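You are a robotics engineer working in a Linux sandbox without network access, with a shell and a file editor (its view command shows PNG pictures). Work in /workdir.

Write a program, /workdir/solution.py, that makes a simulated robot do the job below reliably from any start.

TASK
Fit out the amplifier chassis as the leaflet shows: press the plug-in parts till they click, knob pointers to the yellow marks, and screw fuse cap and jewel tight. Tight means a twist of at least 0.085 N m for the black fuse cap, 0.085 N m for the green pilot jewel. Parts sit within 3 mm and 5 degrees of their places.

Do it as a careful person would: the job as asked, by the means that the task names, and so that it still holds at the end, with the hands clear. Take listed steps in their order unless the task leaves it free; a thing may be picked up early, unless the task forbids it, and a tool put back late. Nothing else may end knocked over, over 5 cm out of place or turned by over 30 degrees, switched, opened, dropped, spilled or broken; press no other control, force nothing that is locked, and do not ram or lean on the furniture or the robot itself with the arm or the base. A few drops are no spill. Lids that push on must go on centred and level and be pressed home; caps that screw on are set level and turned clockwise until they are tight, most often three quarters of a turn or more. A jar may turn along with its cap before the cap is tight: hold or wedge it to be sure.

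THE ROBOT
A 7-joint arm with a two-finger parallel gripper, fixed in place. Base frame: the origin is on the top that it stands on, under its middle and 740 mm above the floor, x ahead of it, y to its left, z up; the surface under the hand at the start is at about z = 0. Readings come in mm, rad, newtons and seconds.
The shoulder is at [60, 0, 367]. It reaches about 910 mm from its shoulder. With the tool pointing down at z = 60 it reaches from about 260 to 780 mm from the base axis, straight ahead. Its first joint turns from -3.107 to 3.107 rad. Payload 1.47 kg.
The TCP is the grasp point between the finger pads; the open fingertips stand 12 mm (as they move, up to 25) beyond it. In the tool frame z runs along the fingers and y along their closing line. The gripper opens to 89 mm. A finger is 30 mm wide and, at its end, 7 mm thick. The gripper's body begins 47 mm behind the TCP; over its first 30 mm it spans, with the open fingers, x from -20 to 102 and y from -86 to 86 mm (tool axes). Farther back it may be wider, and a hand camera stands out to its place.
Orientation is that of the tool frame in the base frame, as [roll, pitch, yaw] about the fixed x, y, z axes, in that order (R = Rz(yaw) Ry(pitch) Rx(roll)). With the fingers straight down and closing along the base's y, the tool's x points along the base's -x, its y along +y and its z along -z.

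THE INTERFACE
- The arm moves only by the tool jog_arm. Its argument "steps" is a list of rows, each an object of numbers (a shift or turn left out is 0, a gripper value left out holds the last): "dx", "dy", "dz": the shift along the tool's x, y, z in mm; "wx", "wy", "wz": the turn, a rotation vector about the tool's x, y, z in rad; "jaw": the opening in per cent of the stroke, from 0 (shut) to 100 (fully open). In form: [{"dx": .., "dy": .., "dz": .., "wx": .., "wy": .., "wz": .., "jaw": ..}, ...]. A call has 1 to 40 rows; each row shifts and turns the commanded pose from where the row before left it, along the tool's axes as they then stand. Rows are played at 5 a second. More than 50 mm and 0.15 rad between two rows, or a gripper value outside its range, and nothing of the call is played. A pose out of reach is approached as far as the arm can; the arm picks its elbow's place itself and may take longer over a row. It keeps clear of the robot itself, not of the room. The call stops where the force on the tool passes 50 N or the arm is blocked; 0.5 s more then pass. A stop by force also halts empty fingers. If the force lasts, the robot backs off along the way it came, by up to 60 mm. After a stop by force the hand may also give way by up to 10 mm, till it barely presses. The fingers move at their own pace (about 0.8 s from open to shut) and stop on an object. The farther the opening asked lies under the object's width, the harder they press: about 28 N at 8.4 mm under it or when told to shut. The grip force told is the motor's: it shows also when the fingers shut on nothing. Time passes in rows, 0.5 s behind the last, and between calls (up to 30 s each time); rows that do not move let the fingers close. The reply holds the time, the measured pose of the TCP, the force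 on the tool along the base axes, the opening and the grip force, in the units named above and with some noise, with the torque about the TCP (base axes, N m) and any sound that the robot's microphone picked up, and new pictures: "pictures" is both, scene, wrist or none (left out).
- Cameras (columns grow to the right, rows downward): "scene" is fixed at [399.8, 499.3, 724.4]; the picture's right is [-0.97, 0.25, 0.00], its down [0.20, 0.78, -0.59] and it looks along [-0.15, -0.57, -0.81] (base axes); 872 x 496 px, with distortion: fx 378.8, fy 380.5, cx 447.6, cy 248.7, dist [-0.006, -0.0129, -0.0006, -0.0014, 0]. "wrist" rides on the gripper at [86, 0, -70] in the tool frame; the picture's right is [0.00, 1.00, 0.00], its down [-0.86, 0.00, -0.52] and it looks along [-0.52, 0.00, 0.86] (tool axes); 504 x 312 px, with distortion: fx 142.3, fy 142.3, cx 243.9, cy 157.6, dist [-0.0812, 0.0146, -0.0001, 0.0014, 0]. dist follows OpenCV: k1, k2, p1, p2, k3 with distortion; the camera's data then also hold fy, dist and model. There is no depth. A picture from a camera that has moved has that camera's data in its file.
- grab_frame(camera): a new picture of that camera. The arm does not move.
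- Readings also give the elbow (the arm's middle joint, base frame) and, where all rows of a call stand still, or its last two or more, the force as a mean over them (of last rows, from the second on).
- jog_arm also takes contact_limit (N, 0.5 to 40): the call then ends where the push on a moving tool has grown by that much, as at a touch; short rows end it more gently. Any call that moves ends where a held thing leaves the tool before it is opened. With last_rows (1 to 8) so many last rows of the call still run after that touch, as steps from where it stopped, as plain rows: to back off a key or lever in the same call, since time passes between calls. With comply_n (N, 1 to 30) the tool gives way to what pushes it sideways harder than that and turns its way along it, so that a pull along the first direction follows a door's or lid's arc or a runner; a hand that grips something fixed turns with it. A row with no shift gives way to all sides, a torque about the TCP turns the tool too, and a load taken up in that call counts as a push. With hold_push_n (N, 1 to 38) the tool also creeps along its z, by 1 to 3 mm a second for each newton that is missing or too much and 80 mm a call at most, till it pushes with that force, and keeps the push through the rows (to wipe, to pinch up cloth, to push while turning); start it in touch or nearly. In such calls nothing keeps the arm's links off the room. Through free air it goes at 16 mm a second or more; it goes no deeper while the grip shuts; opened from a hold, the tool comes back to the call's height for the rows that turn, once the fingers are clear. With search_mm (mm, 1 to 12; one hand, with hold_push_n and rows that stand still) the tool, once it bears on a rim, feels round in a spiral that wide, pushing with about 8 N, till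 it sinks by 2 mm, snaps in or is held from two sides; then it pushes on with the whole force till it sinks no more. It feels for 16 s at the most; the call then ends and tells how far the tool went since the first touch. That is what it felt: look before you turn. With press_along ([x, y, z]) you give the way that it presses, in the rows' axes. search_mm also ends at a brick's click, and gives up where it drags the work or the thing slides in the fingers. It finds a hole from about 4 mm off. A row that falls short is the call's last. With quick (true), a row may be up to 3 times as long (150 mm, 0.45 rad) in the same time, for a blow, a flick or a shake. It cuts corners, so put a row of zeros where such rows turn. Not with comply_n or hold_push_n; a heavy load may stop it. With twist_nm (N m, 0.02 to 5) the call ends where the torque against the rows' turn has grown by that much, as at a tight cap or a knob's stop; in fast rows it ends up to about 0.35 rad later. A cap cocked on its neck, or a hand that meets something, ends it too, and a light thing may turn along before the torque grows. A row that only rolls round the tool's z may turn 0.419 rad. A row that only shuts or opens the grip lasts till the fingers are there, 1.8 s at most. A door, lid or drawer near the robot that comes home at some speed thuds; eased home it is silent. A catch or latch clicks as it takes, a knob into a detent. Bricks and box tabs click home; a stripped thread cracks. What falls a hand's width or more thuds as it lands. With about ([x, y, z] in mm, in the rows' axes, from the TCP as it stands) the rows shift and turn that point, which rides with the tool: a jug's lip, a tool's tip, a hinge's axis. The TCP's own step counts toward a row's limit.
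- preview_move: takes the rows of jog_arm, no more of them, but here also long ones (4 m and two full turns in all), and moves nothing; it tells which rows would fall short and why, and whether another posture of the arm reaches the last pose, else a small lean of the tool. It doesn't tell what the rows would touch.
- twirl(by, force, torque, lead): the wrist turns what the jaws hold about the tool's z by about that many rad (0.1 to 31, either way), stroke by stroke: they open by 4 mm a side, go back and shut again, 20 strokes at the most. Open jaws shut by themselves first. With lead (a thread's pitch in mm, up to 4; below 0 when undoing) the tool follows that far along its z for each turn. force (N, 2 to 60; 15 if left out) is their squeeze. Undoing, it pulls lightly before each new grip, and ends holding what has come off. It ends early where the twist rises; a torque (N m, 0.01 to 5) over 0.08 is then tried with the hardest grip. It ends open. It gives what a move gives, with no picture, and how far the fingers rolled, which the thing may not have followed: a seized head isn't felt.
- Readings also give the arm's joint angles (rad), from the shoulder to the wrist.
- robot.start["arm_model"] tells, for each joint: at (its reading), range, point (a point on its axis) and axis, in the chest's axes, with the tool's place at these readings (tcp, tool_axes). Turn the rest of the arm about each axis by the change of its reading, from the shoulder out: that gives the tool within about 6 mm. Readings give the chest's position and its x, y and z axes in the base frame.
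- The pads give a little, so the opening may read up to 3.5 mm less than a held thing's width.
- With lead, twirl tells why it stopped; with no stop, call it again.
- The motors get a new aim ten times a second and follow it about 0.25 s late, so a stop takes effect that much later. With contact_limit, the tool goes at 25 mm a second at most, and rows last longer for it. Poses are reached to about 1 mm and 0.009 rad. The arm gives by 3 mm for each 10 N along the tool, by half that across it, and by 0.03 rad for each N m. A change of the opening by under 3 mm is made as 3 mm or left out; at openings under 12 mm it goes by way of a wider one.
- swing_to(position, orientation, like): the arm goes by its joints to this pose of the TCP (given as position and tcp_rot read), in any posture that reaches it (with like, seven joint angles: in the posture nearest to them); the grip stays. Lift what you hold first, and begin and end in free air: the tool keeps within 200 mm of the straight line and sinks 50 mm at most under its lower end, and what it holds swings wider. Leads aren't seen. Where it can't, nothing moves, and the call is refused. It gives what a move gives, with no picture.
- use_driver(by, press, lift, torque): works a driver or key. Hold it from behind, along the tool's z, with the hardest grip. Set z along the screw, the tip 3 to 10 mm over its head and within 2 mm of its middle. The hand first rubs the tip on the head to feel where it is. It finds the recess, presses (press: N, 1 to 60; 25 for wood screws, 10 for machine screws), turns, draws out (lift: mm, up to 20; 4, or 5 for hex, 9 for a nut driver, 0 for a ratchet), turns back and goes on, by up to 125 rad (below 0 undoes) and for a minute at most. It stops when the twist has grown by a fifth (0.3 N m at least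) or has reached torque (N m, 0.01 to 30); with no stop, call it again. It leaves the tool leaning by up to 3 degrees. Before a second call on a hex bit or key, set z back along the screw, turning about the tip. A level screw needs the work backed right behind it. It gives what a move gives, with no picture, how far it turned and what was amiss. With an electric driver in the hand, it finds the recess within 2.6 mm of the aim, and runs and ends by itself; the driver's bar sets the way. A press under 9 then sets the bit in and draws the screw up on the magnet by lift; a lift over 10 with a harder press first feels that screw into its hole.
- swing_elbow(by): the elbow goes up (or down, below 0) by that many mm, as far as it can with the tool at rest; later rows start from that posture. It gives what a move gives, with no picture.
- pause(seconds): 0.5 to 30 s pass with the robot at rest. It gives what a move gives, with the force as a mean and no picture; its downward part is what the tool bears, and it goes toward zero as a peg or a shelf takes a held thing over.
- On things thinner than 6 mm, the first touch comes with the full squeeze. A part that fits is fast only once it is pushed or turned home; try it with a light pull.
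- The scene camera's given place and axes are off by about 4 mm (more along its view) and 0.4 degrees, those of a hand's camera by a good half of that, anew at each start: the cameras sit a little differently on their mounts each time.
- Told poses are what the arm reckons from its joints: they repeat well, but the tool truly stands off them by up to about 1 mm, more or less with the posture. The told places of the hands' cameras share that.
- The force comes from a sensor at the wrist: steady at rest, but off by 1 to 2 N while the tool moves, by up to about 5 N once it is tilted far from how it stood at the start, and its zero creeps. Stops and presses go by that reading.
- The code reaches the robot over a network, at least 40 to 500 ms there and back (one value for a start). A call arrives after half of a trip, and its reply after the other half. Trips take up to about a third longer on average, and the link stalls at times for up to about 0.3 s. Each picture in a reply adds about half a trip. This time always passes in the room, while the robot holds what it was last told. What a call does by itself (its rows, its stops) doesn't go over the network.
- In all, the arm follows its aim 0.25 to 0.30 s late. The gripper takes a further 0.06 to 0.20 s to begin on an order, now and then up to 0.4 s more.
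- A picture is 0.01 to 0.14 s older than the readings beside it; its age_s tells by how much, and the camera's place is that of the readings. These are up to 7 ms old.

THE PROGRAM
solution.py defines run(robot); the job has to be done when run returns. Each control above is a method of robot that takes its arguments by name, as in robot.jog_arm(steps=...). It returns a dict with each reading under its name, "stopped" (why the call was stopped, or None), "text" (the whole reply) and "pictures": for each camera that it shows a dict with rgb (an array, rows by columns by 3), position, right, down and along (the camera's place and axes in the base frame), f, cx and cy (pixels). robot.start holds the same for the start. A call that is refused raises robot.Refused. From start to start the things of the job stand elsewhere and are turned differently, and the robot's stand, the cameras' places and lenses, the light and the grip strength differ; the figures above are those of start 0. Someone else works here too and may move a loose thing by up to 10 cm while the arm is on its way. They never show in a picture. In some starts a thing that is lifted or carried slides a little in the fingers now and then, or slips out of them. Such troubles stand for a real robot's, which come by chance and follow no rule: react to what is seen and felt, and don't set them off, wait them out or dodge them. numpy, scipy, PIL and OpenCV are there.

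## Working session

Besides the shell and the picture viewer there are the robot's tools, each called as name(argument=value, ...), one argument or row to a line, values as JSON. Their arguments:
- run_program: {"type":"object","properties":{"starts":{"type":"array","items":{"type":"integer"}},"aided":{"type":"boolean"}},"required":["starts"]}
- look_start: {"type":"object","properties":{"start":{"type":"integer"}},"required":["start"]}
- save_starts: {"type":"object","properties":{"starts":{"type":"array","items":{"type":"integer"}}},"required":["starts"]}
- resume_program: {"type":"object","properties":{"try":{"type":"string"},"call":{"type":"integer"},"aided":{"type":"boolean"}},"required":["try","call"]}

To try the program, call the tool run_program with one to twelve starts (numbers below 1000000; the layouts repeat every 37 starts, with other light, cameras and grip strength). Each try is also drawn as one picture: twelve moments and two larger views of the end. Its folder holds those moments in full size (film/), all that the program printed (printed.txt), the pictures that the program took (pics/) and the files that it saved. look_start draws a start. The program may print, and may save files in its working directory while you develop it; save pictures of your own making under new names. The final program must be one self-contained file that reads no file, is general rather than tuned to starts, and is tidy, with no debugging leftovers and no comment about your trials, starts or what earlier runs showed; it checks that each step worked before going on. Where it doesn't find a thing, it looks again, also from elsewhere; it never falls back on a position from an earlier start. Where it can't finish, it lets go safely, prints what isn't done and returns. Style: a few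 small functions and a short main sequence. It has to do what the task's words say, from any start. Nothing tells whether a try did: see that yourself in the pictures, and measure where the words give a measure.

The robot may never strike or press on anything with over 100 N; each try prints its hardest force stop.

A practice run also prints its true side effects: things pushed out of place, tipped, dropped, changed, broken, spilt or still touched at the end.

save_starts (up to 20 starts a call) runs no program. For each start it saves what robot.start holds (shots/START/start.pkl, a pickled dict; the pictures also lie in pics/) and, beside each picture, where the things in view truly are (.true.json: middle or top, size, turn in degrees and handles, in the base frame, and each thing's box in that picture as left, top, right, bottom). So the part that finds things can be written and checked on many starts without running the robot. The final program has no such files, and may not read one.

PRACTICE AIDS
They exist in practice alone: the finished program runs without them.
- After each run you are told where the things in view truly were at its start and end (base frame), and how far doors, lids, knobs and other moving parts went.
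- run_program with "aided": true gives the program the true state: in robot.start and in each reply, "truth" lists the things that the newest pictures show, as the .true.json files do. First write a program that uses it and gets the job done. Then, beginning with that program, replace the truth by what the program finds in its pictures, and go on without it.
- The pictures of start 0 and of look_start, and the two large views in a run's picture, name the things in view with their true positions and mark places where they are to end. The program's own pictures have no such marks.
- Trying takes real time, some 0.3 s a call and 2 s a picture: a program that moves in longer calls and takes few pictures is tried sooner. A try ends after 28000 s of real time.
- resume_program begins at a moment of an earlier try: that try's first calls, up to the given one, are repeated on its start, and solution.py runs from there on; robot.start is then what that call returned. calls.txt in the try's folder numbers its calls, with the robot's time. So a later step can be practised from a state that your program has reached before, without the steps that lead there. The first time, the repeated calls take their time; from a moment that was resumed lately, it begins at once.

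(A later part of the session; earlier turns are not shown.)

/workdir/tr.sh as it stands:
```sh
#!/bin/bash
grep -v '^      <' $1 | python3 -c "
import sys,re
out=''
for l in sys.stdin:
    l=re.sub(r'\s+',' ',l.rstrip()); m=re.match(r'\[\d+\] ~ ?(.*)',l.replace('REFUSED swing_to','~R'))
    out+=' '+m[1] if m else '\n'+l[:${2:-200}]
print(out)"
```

View /workdir/v/a.png

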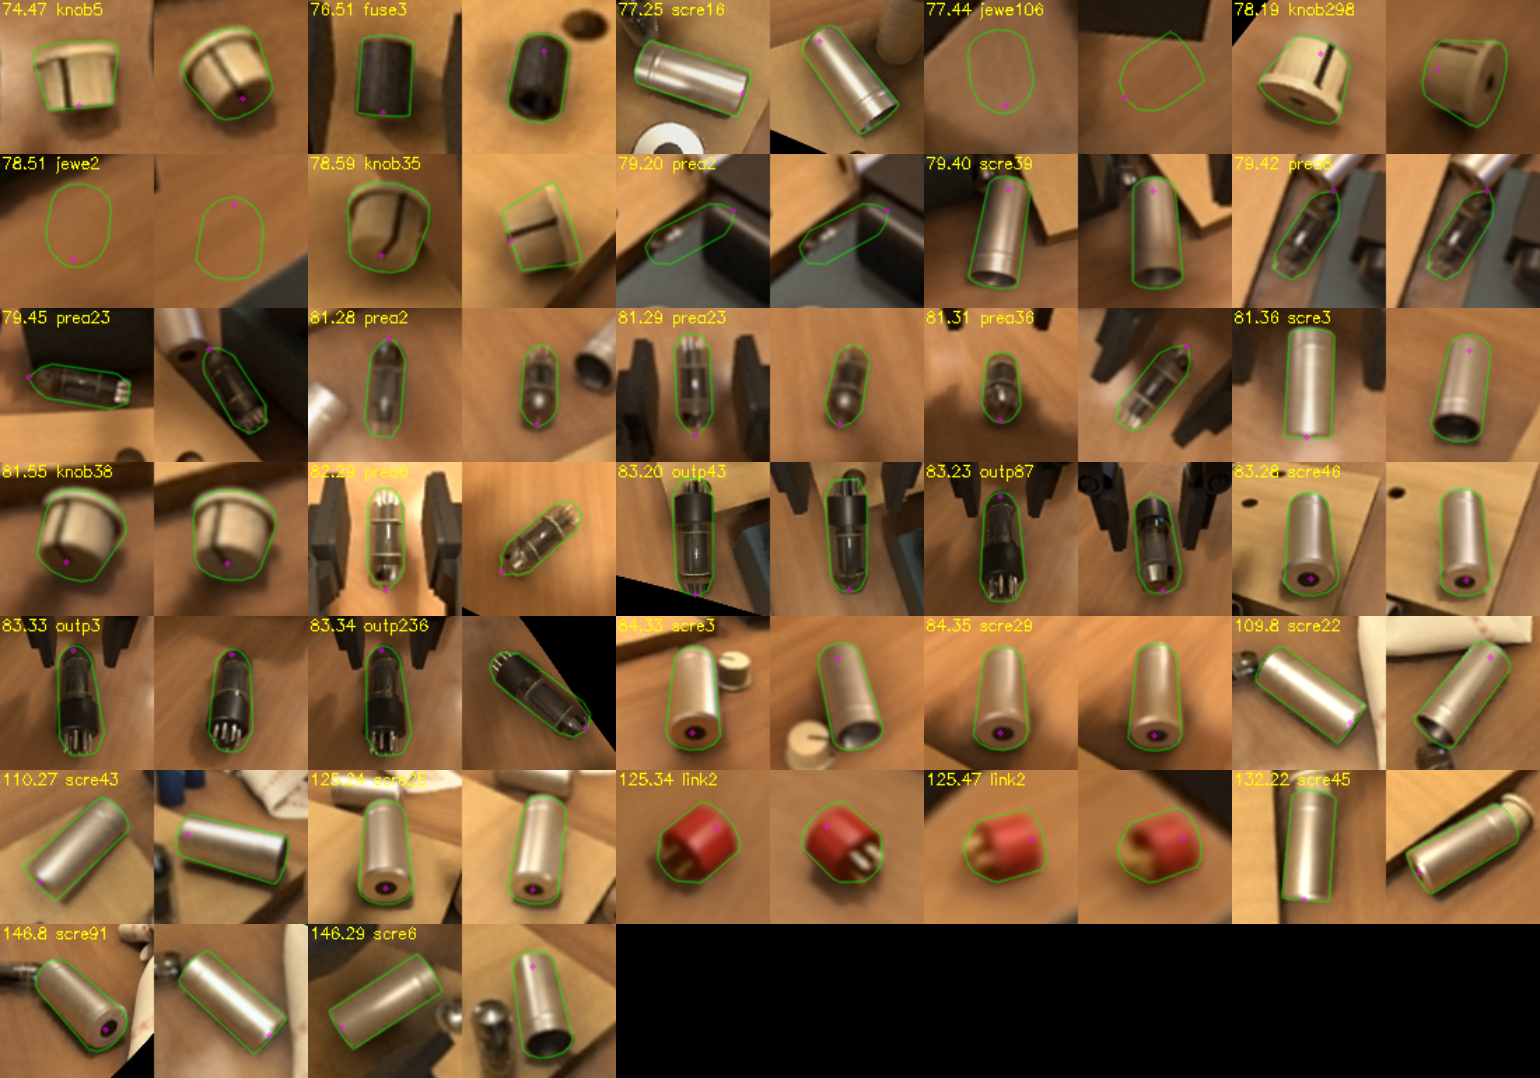

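```bash
cd /workdir; export OMP_NUM_THREADS=1 OPENBLAS_NUM_THREADS=1; nohup python3 endnet.py e24 24 bbdbbdbb 30000 0.003 9 > v/e24.log 2>&1 &
cd /workdir; cat pl7.py; grep -h '!!' runs/031*/trace.txt runs/03[23]*/trace.txt | sed 's/^\[[0-9]*\] //' | cut -c1-70 | sed -E 's/the (output valve|rectifier valve|capacitor|preamp valve|screening can|link plug|fuse cap|fuse|pilot bulb|jewel|knob)/the X/' | sort | uniq -c | sort -rn; grep -h "no plan" runs/03[23]*/trace.txt | cut -d' ' -f2- | sort | uniq -c
```

```text
from pl1 import *
import pl1
for s in (STARTS[int(sys.argv[1])::2] if len(sys.argv)==2 else map(int,sys.argv[2:])):
    b,P=world(s); out=[]; t0=time.time(); done=[]; whim=lambda:0
    for k,socks,home,*_ in LEAFLET:
        for p,xy in zip(sorted([p for p in P if p.kind is k],key=lambda p:-p.axis[2]),socks):
            foot=b.chassis.at(*xy,home)
            P.remove(p); solids=b.solids+b.sockets+[c for x in P+done for c in x.solids()]; near=solids+STAND
            done.append(Part(k,foot+UP*k.length/2)); o=''
            w=None
            if p.axis[2]>.98:
                p.axis=UP; w=plan_fit(arm,p,foot,near,whim)
                if not w: o+='NOFIT'
            if not w:
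                spots=b.free_spots(p.middle,solids); a=plan_move(arm,p,True,spots,near,whim); c=plan_move(arm,p,False,spots,near,whim) if a[0]>4 else (np.inf,)
                if a[0]>6 and c[0]>6 or o: o+=f'{np.degrees(np.arccos(p.axis[2])):.0f}:'+'/'.join(f'{x[0]:.1f}'+(desc(x[1],x[2][1]) if x[0]<99 else '') for x in (a,c))
                if a[0]<99:
                    w=plan_fit(arm,a[4],foot,near,whim)
                    if not w: o+='NOFIT2'
            if w and w[0].R[2,2]>-.999: o+=f'L{np.degrees(np.arcsin(w[0].R[2,0])):.0f}'
            for ang in [0]+[-2.]*(k in(FUSE_CAP,JEWEL))+[2.]*(k is KNOB):
                try:
                    h,q,_,R,a=plan_stroke(arm,k,foot,ang,near,whim)
                    if R[2,2]>-.999 or a!=ang: o+=f'{"S" if ang else "P"}{np.degrees(np.arcsin(h.R[2,0])):.0f}'+(f'({a:.1f})' if a!=ang else '')
                except Trouble: o+=f'NOSTROKE{ang}'
            if o: out.append(k.name.replace('fuse cap','fcap').replace('screening','can')[:4]+':'+o)
    print(s%37,f'{time.time()-t0:.0f}s',*out,flush=True)
     59 !! examine the X is not where it was seen
     10 !! there is no free way for the arm
      9 !! fetch no output valve is to be seen
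      7 !! take the X has moved
      7 !! put something is in the way on the table
      7 !! insert the X doesn't enter its socket
      5 !! make_room the hand can't get at the X
      5 !! fetch no screening can is to be seen
      4 !! take there is no free way for the arm
      4 !! take the fingers met something at the X
      4 !! take the fingers didn't get the X
      4 !! fetch no jewel is to be seen
      4 !! examine the X can't be made out
      3 !! put the arm fell short
      2 !! screw the X jams
      2 !! put the arm stopped in row 7: the force on the tool passed its limi
      2 !! put the arm stopped in row 2: the force on the tool passed its limi
      2 !! insert the arm stopped in row 4: the held thing left the tool; the 
      2 !! come_to_turn the fingers met something at the X
      2 !! LIMIT
      1 !! the arm stopped in row 7: the held thing left the tool; the command
      1 !! the arm stopped in row 4: the held thing left the tool; the command
      1 !! the arm fell short
      1 !! take the arm stopped in row 6: the held thing left the tool; the co
      1 !! take the arm stopped in row 6: the force on the tool passed its lim
      1 !! take the arm stopped in row 5: the held thing left the tool; the co
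      1 !! recover the arm fell short
      1 !! put the arm the held thing left the tool; the commanded pose is now
      1 !! put the arm stopped in row 3: the force on the tool passed its limi
      1 no plan fuse cap True
      5 no plan screening can True
```

```bash
cd /workdir; export OMP_NUM_THREADS=1 OPENBLAS_NUM_THREADS=1; cat pl1.py; cat calls.py; for f in runs/03[123]*/trace.txt; do ./tr.sh $f 230 | grep -B1 -E "no free way|fell short" | sed "s/^/${f:14:3} /" | cut -c1-250; done | grep -v -- '--'
```

```text
from dev import *
class R0: start=pickle.load(open(sorted(glob.glob('shots/*/start.pkl'))[0],'rb'))
arm=Arm(R0)
def world(s):
    f=f'data/{s}_bench.pk'
    if not os.path.exists(f):
        V,ch,T=data(s); V=V[1:2]+[v for v in V[2:] if abs(v.p[2]-245)<=26]
        for v in V: v.read()
        pickle.dump(Bench(V,ch),open(f,'wb'))
    return pickle.load(open(f,'rb')),labs(s)[0]
def desc(h,R): return ('end' if abs(h.R[2,1])>.8 else f'l{np.degrees(np.arccos(-h.R[2,2])):.0f}')+f't{np.degrees(np.arccos(-R[2,2])):.0f}r{np.degrees(h.tilt):.0f}'
SEATS={OUTPUT_VALVE:(OUTPUTS,53.5),RECTIFIER_VALVE:([RECTIFIER],53.5),CAPACITOR:(CLAMPS,51.6),PREAMP_VALVE:(PREAMPS,52.4),CAN:(PREAMPS,51.1),LINK_PLUG:([LINK],52.5),CARTRIDGE:([FUSE],51.5),FUSE_CAP:([FUSE],60),BULB:([PILOT],52.1),JEWEL:([PILOT],57),KNOB:(SHAFTS,54.1)}
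if __name__=='__main__':
  for s in (STARTS[int(sys.argv[1])::2] if len(sys.argv)==2 else map(int,sys.argv[2:])):
    b,P=world(s); out=[]; t0=time.time(); done=[]; whim=lambda:0
    for k in KINDS:
        for p,xy in zip(sorted([p for p in P if p.kind is k],key=lambda p:-p.axis[2]),SEATS[k][0]):
            foot=b.chassis.at(*xy,SEATS[k][1])
            P.remove(p); solids=b.solids+b.sockets+[c for x in P+done for c in x.solids()]; near=solids+STAND
            done.append(Part(k,foot+UP*k.length/2))
            if p.axis[2]>.98:
                p.axis=UP; w=plan_fit(arm,p,foot,near,whim)
                if w:
                    h=w[0]
                    if h.R[2,2]>-.99 or abs(h.shift)>3: out.append(f'{k.name[:8]}:L{np.degrees(np.arcsin(h.R[2,0])):.0f}s{h.shift}')
                    continue
                out.append(f'NOFIT')
            spots=b.free_spots(p.middle,solids); a=plan_move(arm,p,True,spots,near,whim); c=plan_move(arm,p,False,spots,near,whim) if a[0]>4 else (np.inf,)
            if a[0]>4 or out[-1:]==['NOFIT']: out.append(f'{k.name[:6]}{np.degrees(np.arccos(p.axis[2])):.0f}:'+'/'.join(f'{x[0]:.1f}'+(desc(x[1],x[2][1]) if x[0]<99 else '') for x in (a,c)))
            if a[0]<99 and not plan_fit(arm,a[4],foot,near,whim): out.append('NOFIT2'+k.name)
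    print(s,f'{time.time()-t0:.0f}s',*out,flush=True)
from dev import *
L=spy(sys.argv[1]); a,b=int(sys.argv[2]),int(sys.argv[3])
for i,n,g,r in L:
    if a<=i<=b and n not in('touch','belief'):
        if 'position' not in r: print(i,n,r.get('refused','')[:30],np.round(g.get('position',0)),np.round(g.get('like',0),2)); continue
        p,R=pose(r); print(i,n[:5],len(g.get('steps',[])) or '',*[f'{k[:5]}={v}' for k,v in g.items() if k in('contact_limit','hold_push_n','search_mm','twist_nm')],p,f'tilt{np.degrees(np.arccos(-R[2,2])):.0f} yaw{np.degrees(np.arctan2(R[1,0],R[0,0])):.0f}','F',r['contact_force'],'op',r['opening'],(r.get('stopped') or '')[:60].replace('the force on the tool changed by as much as was asked','touch'),r.get('heard',''),*([np.round(r['joint angles'],2),np.round(g['like'],2) if np.abs(np.array(g['like'])-r['joint angles']).max()>.1 else ''] if n=='swing_to' else []))
101 [52] take <link plug [257.1 -72.3 23.5] up s0.75 v2.3> (lean -15 w24.0 o36 s-5.0 h15 r1.6) [262.1 -82.6 49.9] tilt15 retreat
101 [64] !! there is no free way for the arm
102 [72] take <fuse [197.6 -24.8 21. ] up s0.26 v0.5> (lean -15 w6.4 o18 s-5.0 h22 r1.9) [208.3 -28.5 50.6] tilt15 retreat
102 [84] !! there is no free way for the arm
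103 [96] take <jewel [ 197.3 -185.7 32.5] up s0.70 v1.9> (lean -0 w24.8 o37 s5.0 h9 r0.7) [ 200.5 -189.4 52.1] tilt0 retreat
103 [99] !! take there is no free way for the arm
103 [99] !! there is no free way for the arm
109 [96] take <jewel [ 146.4 -287.4 32.5] up s0.67 v2.0> (lean -47 w24.8 o37 s10.0 h17 r1.3) [ 138.6 -284.8 52.1] tilt47 retreat
109 [108] !! there is no free way for the arm
123 [308] take <fuse [429.8 23.6 16. ] up s1.00 v0.0> (lean -0 w6.4 o18 s-7.5 h25 r3.0) [422.5 22.1 49.3] tilt0 retreat
123 [320] !! there is no free way for the arm
125 [328] take <jewel [ -21.3 -424.4 14.5] up s1.00 v0.0> (lean 54 w24.8 o37 s-10.0 h20 r1.3) [ -19.3 -434.3 34.4] tilt54 retreat retreat
125 [344] !! there is no free way for the arm
125 [351] take <fuse cap [ 122.1 -394.6 14. ] up s1.00 v0.0> (lean 47 w20.6 o33 s-5.0 h19 r1.3) [ 112.1 -403.3 36.2] tilt47 retreat
125 [354] !! take there is no free way for the arm
125 [354] !! there is no free way for the arm
125 [354] take <capacitor [ 20.2 -350.2 31. ] up s0.76 v2.0> (lean -40 w30.0 o42 s0.0 h21 r0.7) [ 7. -341.3 39.9] tilt40
125 [355] !! take there is no free way for the arm
125 [355] !! there is no free way for the arm
127 [97] take <fuse cap [ 262.3 -260. 10.3] [0.67, -0.74, 0.0] s0.56 v2.2> (lean 75 w20.6 o33 s-2.5 h17 r2.0) [ 268.4 -266.7 31.9] tilt15 retreat
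127 [110] !! there is no free way for the arm
129 [111] placed <fuse cap [208.6 -55.1 66. ] up s1.00 v0.0> SHORT SHORT
129 [113] !! the arm fell short SHORT SHORT
129 [116] !! recover the arm fell short retreat
132 [195] take <pilot bulb [194.8 -80.8 18. ] up s0.16 v2.1> (lean -0 w10.7 o23 s-12.5 h17 r4.0) [206. -75.3 47.5] tilt0 retreat
132 [207] !! there is no free way for the armsed: -e expression #1, char 9: unknown option to 's'
sed: -e expression #1, char 9: unknown option to 's'
sed: -e expression #1, char 9: unknown option to 's'
sed: -e expression #1, char 9: unknown option to 's'
sed: -e expression #1, char 9: unknown option to 's'
sed: -e expression #1, char 9: unknown option to 's'
sed: -e expression #1, char 9: unknown option to 's'
sed: -e expression #1, char 9: unknown option to 's'
sed: -e expression #1, char 9: unknown option to 's'
sed: -e expression #1, char 9: unknown option to 's'
sed: -e expression #1, char 9: unknown option to 's'
```

```bash
cd /workdir; export OMP_NUM_THREADS=1 OPENBLAS_NUM_THREADS=1; python3 calls.py 033_129 98 122; python3 calls.py 033_125 340 356;  python3 calls.py 032_103 94 100; for f in runs/031*/trace.txt; do ./tr.sh $f 230 | grep -B1 -E "no free way|fell short" | sed "s/^/${f:14:2} /" | cut -c1-250; done | grep -v -- '--'
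```

```text
98 jog_a 6 [ 267.  -243.    91.7] tilt28 yaw-158 F [0.1, 0.2, -0.4] op 32.9  
99 grab_frame  0 0
100 jog_a 6 conta=5 [ 268.4 -242.    68.9] tilt28 yaw-157 F [0.0, 0.1, -0.2] op 32.9  
101 jog_a 10 conta=5 [ 267.8 -242.3   49.9] tilt28 yaw-157 F [0.1, 0.2, -0.4] op 32.9  
102 jog_a 1 [ 267.7 -242.4   50. ] tilt28 yaw-158 F [0.3, 0.0, 0.0] op 20.7  
103 jog_a 9 [ 267.6 -242.5   92.9] tilt28 yaw-158 F [-0.2, 0.2, -0.1] op 20.7  
104 jog_a 6 [ 267.9 -242.   235. ] tilt28 yaw-158 F [0.3, 0.0, -0.3] op 20.7  
105 swing  [497.3 -58.4 212.3] tilt30 yaw142 F [0.2, 0.2, 0.2] op 20.7   [ 0.44 -0.06 -0.47  2.65  1.04  0.06  2.68] [ 0.56 -0.07 -0.59  2.65  1.01  0.06  2.69]
106 swing_to it found no way there; nothing [244. -46. 235.] [ 1.39  0.19 -0.68  2.66  2.55 -1.    2.75]
107 swing  [426.3 -61.4 199.1] tilt33 yaw111 F [0.0, 0.3, -0.5] op 20.7   [ 0.9   0.06 -0.56  2.66  1.78 -0.47  2.73] 
108 swing  [244.6 -46.3 235. ] tilt47 yaw90 F [0.0, -0.1, -0.8] op 20.7   [ 1.32  0.18 -0.61  2.66  2.54 -1.01  2.76] 
109 jog_a 5 [208.4 -37.6 129.2] tilt47 yaw90 F [-0.1, 0.0, -0.7] op 20.7  
110 jog_a 31 conta=2.5 [209.2 -37.6  87.7] tilt47 yaw90 F [-0.2, 0.1, -0.2] op 20.7 stopped in row 31: the force on the tool changed by as much  
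111 jog_a 1 [209.2 -37.6  87.6] tilt47 yaw90 F [0.0, -0.2, -0.6] op 31.9  
111 placed  0 0
112 jog_a 8 [209.1 -37.3  95.4] tilt47 yaw90 F [-0.1, -0.1, -0.8] op 31.9  
113 jog_a 7 [209.1 -37.3  95.3] tilt47 yaw90 F [-0.1, 0.2, -0.7] op 31.9  
114 jog_a 1 [209.1 -37.3  95.3] tilt47 yaw90 F [0.1, 0.0, -0.6] op 31.9  
115 jog_a 7 [209.1 -37.3  95.3] tilt47 yaw90 F [0.1, -0.1, -0.7] op 31.9  
116 jog_a 7 [209.1 -37.3  95.3] tilt47 yaw90 F [0.0, 0.1, -0.7] op 31.9  
116 done  0 0
117 jog_a 1 [220.4 -38.7  90. ] tilt47 yaw90 F [35.4, -12.8, -11.7] op 81.5  
118 jog_a 4 conta=10 [219.3 -33.5 104.4] tilt47 yaw88 F [1.0, 1.0, -0.2] op 88.7 stopped in row 2: the force on the tool changed by as much a 
119 jog_a 10 [379.3 -71.5 340.4] tilt47 yaw89 F [0.1, -0.1, -0.9] op 88.7  
120 swing  [515.  348.7 381.6] tilt54 yaw-151 F [0.2, 0.2, 0.5] op 88.7   [ 1.16  0.   -0.29  2.22  1.48 -0.19  1.88] [ 1.   -0.   -0.14  2.25  1.36 -0.18  1.99]
121 swing  [251.7 218.8 167.8] tilt14 yaw-30 F [0.1, 0.1, -0.1] op 88.7   [ 1.03 -0.12 -0.16  2.66 -0.07  0.84  1.45] 
122 grab_frame  0 0
340 jog_a 1 [ -19.4 -433.9   33.7] tilt54 yaw101 F [-0.7, -0.1, 0.1] op 24.8  
341 jog_a 9 [ -19.5 -434.1   76.6] tilt54 yaw101 F [-0.8, -0.1, -0.5] op 24.8  
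342 jog_a 7 [ -19.4 -433.   234.8] tilt54 yaw101 F [-0.7, -0.1, -0.2] op 24.8  
343 jog_a 4 conta=10 [ -19.5 -433.   294.9] tilt54 yaw101 F [-0.5, -0.5, -0.5] op 24.8  
344 jog_a 2 [ -20.1 -432.5  339.7] tilt54 yaw101 F [-0.6, -0.2, -0.3] op 24.8  
345 jog_a 3 [ -19.6 -433.1  340. ] tilt54 yaw101 F [-0.5, -0.5, -0.2] op 24.8  
346 swing  [ -18.9 -434.1  234.5] tilt54 yaw101 F [-0.5, 0.0, -0.5] op 24.8   [ 2.04 -0.99  2.29  1.27  0.21  1.99  2.52] 
347 jog_a 7 [ -19.9 -434.    76.6] tilt54 yaw101 F [-0.5, -0.1, -0.1] op 24.8  
348 jog_a 31 conta=2.5 [ -19.5 -433.6   33.7] tilt54 yaw101 F [-0.5, 0.1, 0.4] op 24.8 stopped in row 31: the force on the tool changed by as much  
349 jog_a 1 [ -19.5 -433.6   33.7] tilt54 yaw101 F [-0.8, -0.4, -0.1] op 36.5  
350 jog_a 9 [ -20.  -432.9   77. ] tilt54 yaw101 F [-0.7, -0.1, -0.2] op 36.5  
351 jog_a 7 [ -19.7 -434.9  235.1] tilt54 yaw101 F [-0.2, -0.1, -0.4] op 36.5  
352 jog_a 1 [ -19.6 -434.9  234.8] tilt54 yaw101 F [-0.7, -0.2, 0.1] op 32.3  
353 jog_a 4 conta=10 [ -19.3 -434.8  294.7] tilt54 yaw101 F [-0.4, -0.1, -0.1] op 32.3  
354 jog_a 2 [ -18.9 -434.9  339.8] tilt54 yaw101 F [-0.7, -0.1, 0.0] op 32.3  
355 jog_a 1 [ -19.  -434.9  339.5] tilt54 yaw101 F [-0.7, -0.2, 0.0] op 41.6  
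355 done  0 0
356 jog_a 1 [ -19.  -434.9  339.4] tilt54 yaw101 F [-1.0, 0.1, -0.2] op 88.8  
94 jog_a 8 [117.5 306.8  72.3] tilt45 yaw-61 F [0.4, -0.2, -0.2] op 18.1  
95 grab_frame  0 0
96 jog_a 7 [116.5 305.2 235.5] tilt45 yaw-60 F [0.5, 0.1, 0.0] op 18.1  
97 jog_a 1 [116.4 305.1 235.1] tilt45 yaw-60 F [0.1, -0.2, -0.1] op 36.8  
98 jog_a 5 conta=10 [116.6 305.1 294.9] tilt45 yaw-60 F [0.2, 0.0, 0.2] op 36.8  
99 jog_a 2 [120.2 325.  340.3] tilt45 yaw-60 F [0.5, 0.3, -0.1] op 36.8  
100 jog_a 1 [120.2 324.9 339.9] tilt45 yaw-60 F [0.6, 0.0, -0.1] op 44.0  
77 [758] put <fuse cap [ 37.7 -479.4 14. ] up s1.00 v0.0> (lean -33 w20.6 o33 s-5.0 h11 r1.5) [ 19.1 -479.4 32.4] tilt33
77 [762] !! put the arm fell short
79 [1385] put <fuse cap [ 420.8 -318.3 14. ] up s1.00 v0.0> (lean 47 w20.6 o33 s2.5 h14 r1.7) [ 402.8 -328.7 31. ] tilt47
79 [1388] !! put the arm fell short
81 [995] put <screening can [ 79. 481.4 14.4] [0.0, 1.0, 0.0] s1.00 v0.0> (lean -90 w64.0 o78 send h0 r1.1) [ 73. 481.4 35.9] tilt0
81 [998] !! put the arm fell short
85 [632] take <link plug [256.7 -23.8 23.5] up s0.76 v1.5> (lean -0 w24.0 o36 s0.0 h13 r1.4) [256.7 -23.8 48.9] tilt0 retreat
85 [635] !! take there is no free way for the arm
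```

```bash
cd /workdir; tail -3 v/c48b.log; tail -3 v/e24.log; ps aux | grep python | head; wc -l src/*.py; cat cfg_full.py; cat spy.py
```

```text
97941 records
6000 334 0.291 0.0 [0 0 0 0 0 0 0 0 0 0 0 0 0 0 0 0]
12000 698 0.297 0.0 [0 0 0 0 0 0 0 0 0 0 0 0 0 0 0 0]
7500 138 0.338
15000 283 0.283
22500 434 0.264
agent     7653  0.0  0.0   4320  2652 ?        S    09:19   0:00 grep python
   156 src/a_geom.py
   265 src/b_arm.py
   112 src/c_view.py
    83 src/d_chassis.py
    70 src/e_parts.py
   102 src/f_bench.py
   146 src/g_sight.py
   221 src/h_plan.py
   167 src/i_shop.py
   339 src/j_job.py
   316 src/z_weights.py
  1977 total
_MINUTES=80
def _setup(job):
    fit=job.fit
    job.fit=lambda seat: fit(seat) or True
ATTEMPTS=5
_rate=Search.rate
def _r(self,part):
    _rate(self,part)
    if part.kind is CAN and part.axis[2]>.99 and len(self.views)<3: part.sureness+=.2
    return part
Search.rate=_r

import pickle as _pickle, time as _time, sys as _sys, os as _os, resource as _res, traceback as _tb
np.set_printoptions(precision=1,suppress=True,linewidth=170)
_S=int(_os.getcwd().split('start')[-1]); _N=[-1]; _T0=_time.time()
_OUT=open('trace.txt','w',buffering=1); _PK=open('spy.pk','wb'); _JOB=[]
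exec(open('/workdir/cfg.py').read())
class _Limit(BaseException): pass
def _say(*a): print(f'[{_N[0]}]',*a,file=_OUT)
def _keep(name,a,r,**more):
    r=dict(r,**more); r.pop('text',None)
    if r.get('pictures'): r['pictures']={k:dict(v,rgb=cv2.imencode('.png',v['rgb'])[1]) for k,v in r['pictures'].items() if k=='wrist'}
    _pickle.dump((_N[0],name,a,r),_PK); _PK.flush()
def _belief(s): return ([(p.kind.name,p.middle,p.axis,p.sureness) for p in s.loose],[(p.kind.name,p.middle,p.axis) for p in s.fitted],s.bench and s.bench.chassis.pose)
class _Spy:
    def __init__(s,robot): s._r=robot; s.start=robot.start; s.Refused=robot.Refused; _N[0]+=1; _keep('start',{},robot.start)
    def __getattr__(s,name):
        def call(**a):
            if _time.time()-_T0>60*_MINUTES: raise _Limit
            _N[0]+=1
            try: r=getattr(s._r,name)(**a)
            except s.Refused as e: _keep(name,a,{'refused':str(e)}); _say('REFUSED',name,'' if 'no way' in str(e) else str(e)[:150]); raise
            more=dict(mount=_JOB[0].scene.mount,load=_JOB[0].arm.load,why=[_sys._getframe(k).f_code.co_name for k in(2,3,4,5)],belief=_belief(_JOB[0].scene)) if name=='grab_frame' else {}
            _keep(name,a,r,wall=_time.time()-_T0,**more); st=r.get('stopped') or ''
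            if 'out of reach' in r['text']: _say('~SHORT')
            if 'search_mm' in a: _say('~search',a['search_mm'],np.array(r.get('the tool went since the first touch',0)),r.get('heard',''),'' if 'sank and bears' in st else st[:70])
            elif 'twist_nm' in a: _say(f"~F{norm(vec(*r['contact_force'][:2])):.0f}",'STOP' if st else '',r.get('heard',''))
            elif r.get('heard') or st and 'as much as was asked' not in st: _say('~' if not st and r['heard']=='snap' else '##',r.get('heard',''),st[:90],*([np.array(r['position'])] if st else []))
            return r
        return call
def _d(x):
    if isinstance(x,Part): return f'<{x.kind.name} {x.middle} {"up" if x.axis[2]>.999 else np.round(x.axis,2).tolist()} s{x.sureness:.2f} v{getattr(x,"vote",0):.1f}>'
    if isinstance(x,Seat): return f'[{x.kind.name} {x.socket}]'
    if isinstance(x,Hold): return f'(lean {np.degrees(np.arctan2(x.R[2,0],-x.R[2,2])):.0f} w{x.width:.1f} o{x.opening:.0f} s{getattr(x,"shift","end")} h{getattr(x,"height",0):.0f} r{x.risk:.1f})'
    if isinstance(x,np.ndarray) and x.shape==(3,3): return f'tilt{np.degrees(np.arccos(-x[2,2])):.0f}'
    if isinstance(x,float): return f'{x:.3f}'
    return str(x)
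def _trace(cls,*names):
    for name in names:
        def wrapper(self,*a,_f=getattr(cls,name),_n=name,**k):
            if _n in('take','put','fit','make_room'): _say(_n,*map(_d,a))
            if _n in('insert','press','screw','align','tighten'): _say('~'+_n)
            try: r=_f(self,*a,**k)
            except Trouble as e:
                if not hasattr(e,'said'): e.said=1; _say('!!',_n,e)
                raise
            if _n=='survey': _say('survey',self.bench.chassis.pose.round(3).tolist(),np.round(self.bench.scores,2).astype(float).round(2).tolist(),len(self.loose),*('\n      '+_d(p) for p in self.loose))
            elif _n=='examine': _say('examine',_d(r))
            elif _n=='pointer': _say(f'~ptr{np.degrees(r):.1f}')
            elif _n=='touch_down': _say(f'~T{r:.1f}'); _keep('touch',{},dict(aim=a[0],p=self.arm.p,R=self.arm.R))
            elif _n=='come_to_socket': _say(f'~sh{norm(r):.1f}')
            elif _n=='come_to_turn': _say(f'~stroke{r.angle:.2f}',_d(r.R))
            if _n in('survey','examine'): _keep('belief',{},dict(belief=_belief(self)))
            return r
        setattr(cls,name,wrapper)
_trace(Job,'take','put','fit','insert','press','screw','align','make_room','come_to_socket','touch_down','feel_top','fetch','recover','tighten','come_to_turn')
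_retreat=Arm.retreat
Arm.retreat=lambda self: _say('~retreat') or _retreat(self)
_trace(Scene,'survey','examine','pointer')
_bear=Arm.bear
def _b(self,force,p,R):
    r=_bear(self,force,p,R); d=self.p-p
    if force: _say(f'~{d[2]:.1f}/{self.force[2]:.0f}'+(f'(d{norm(d[:2]):.1f})' if norm(d[:2])>1.5 else ''))
    return r
Arm.bear=_b
_twist=Arm.twist
def _t(self,c): r=_twist(self,c); _say(f'~{100*r:.0f}'); return r
Arm.twist=_t
_init=Job.__init__
def _new(self,robot): _init(self,robot); _JOB.append(self); _setup(self)
Job.__init__=_new
_run=run
def run(robot):
    global print
    _p=print
    try: _run(_Spy(robot))
    except _Limit: _say('!! LIMIT'); print('LIMIT')
    except Exception: _say('!! CRASH',_tb.format_exc()); print('CRASH')
    finally: _say('end',f'{(_time.time()-_T0)/60:.0f} min, cpu {_time.process_time():.0f} s, rss {_res.getrusage(0).ru_maxrss//1024} MB')
```

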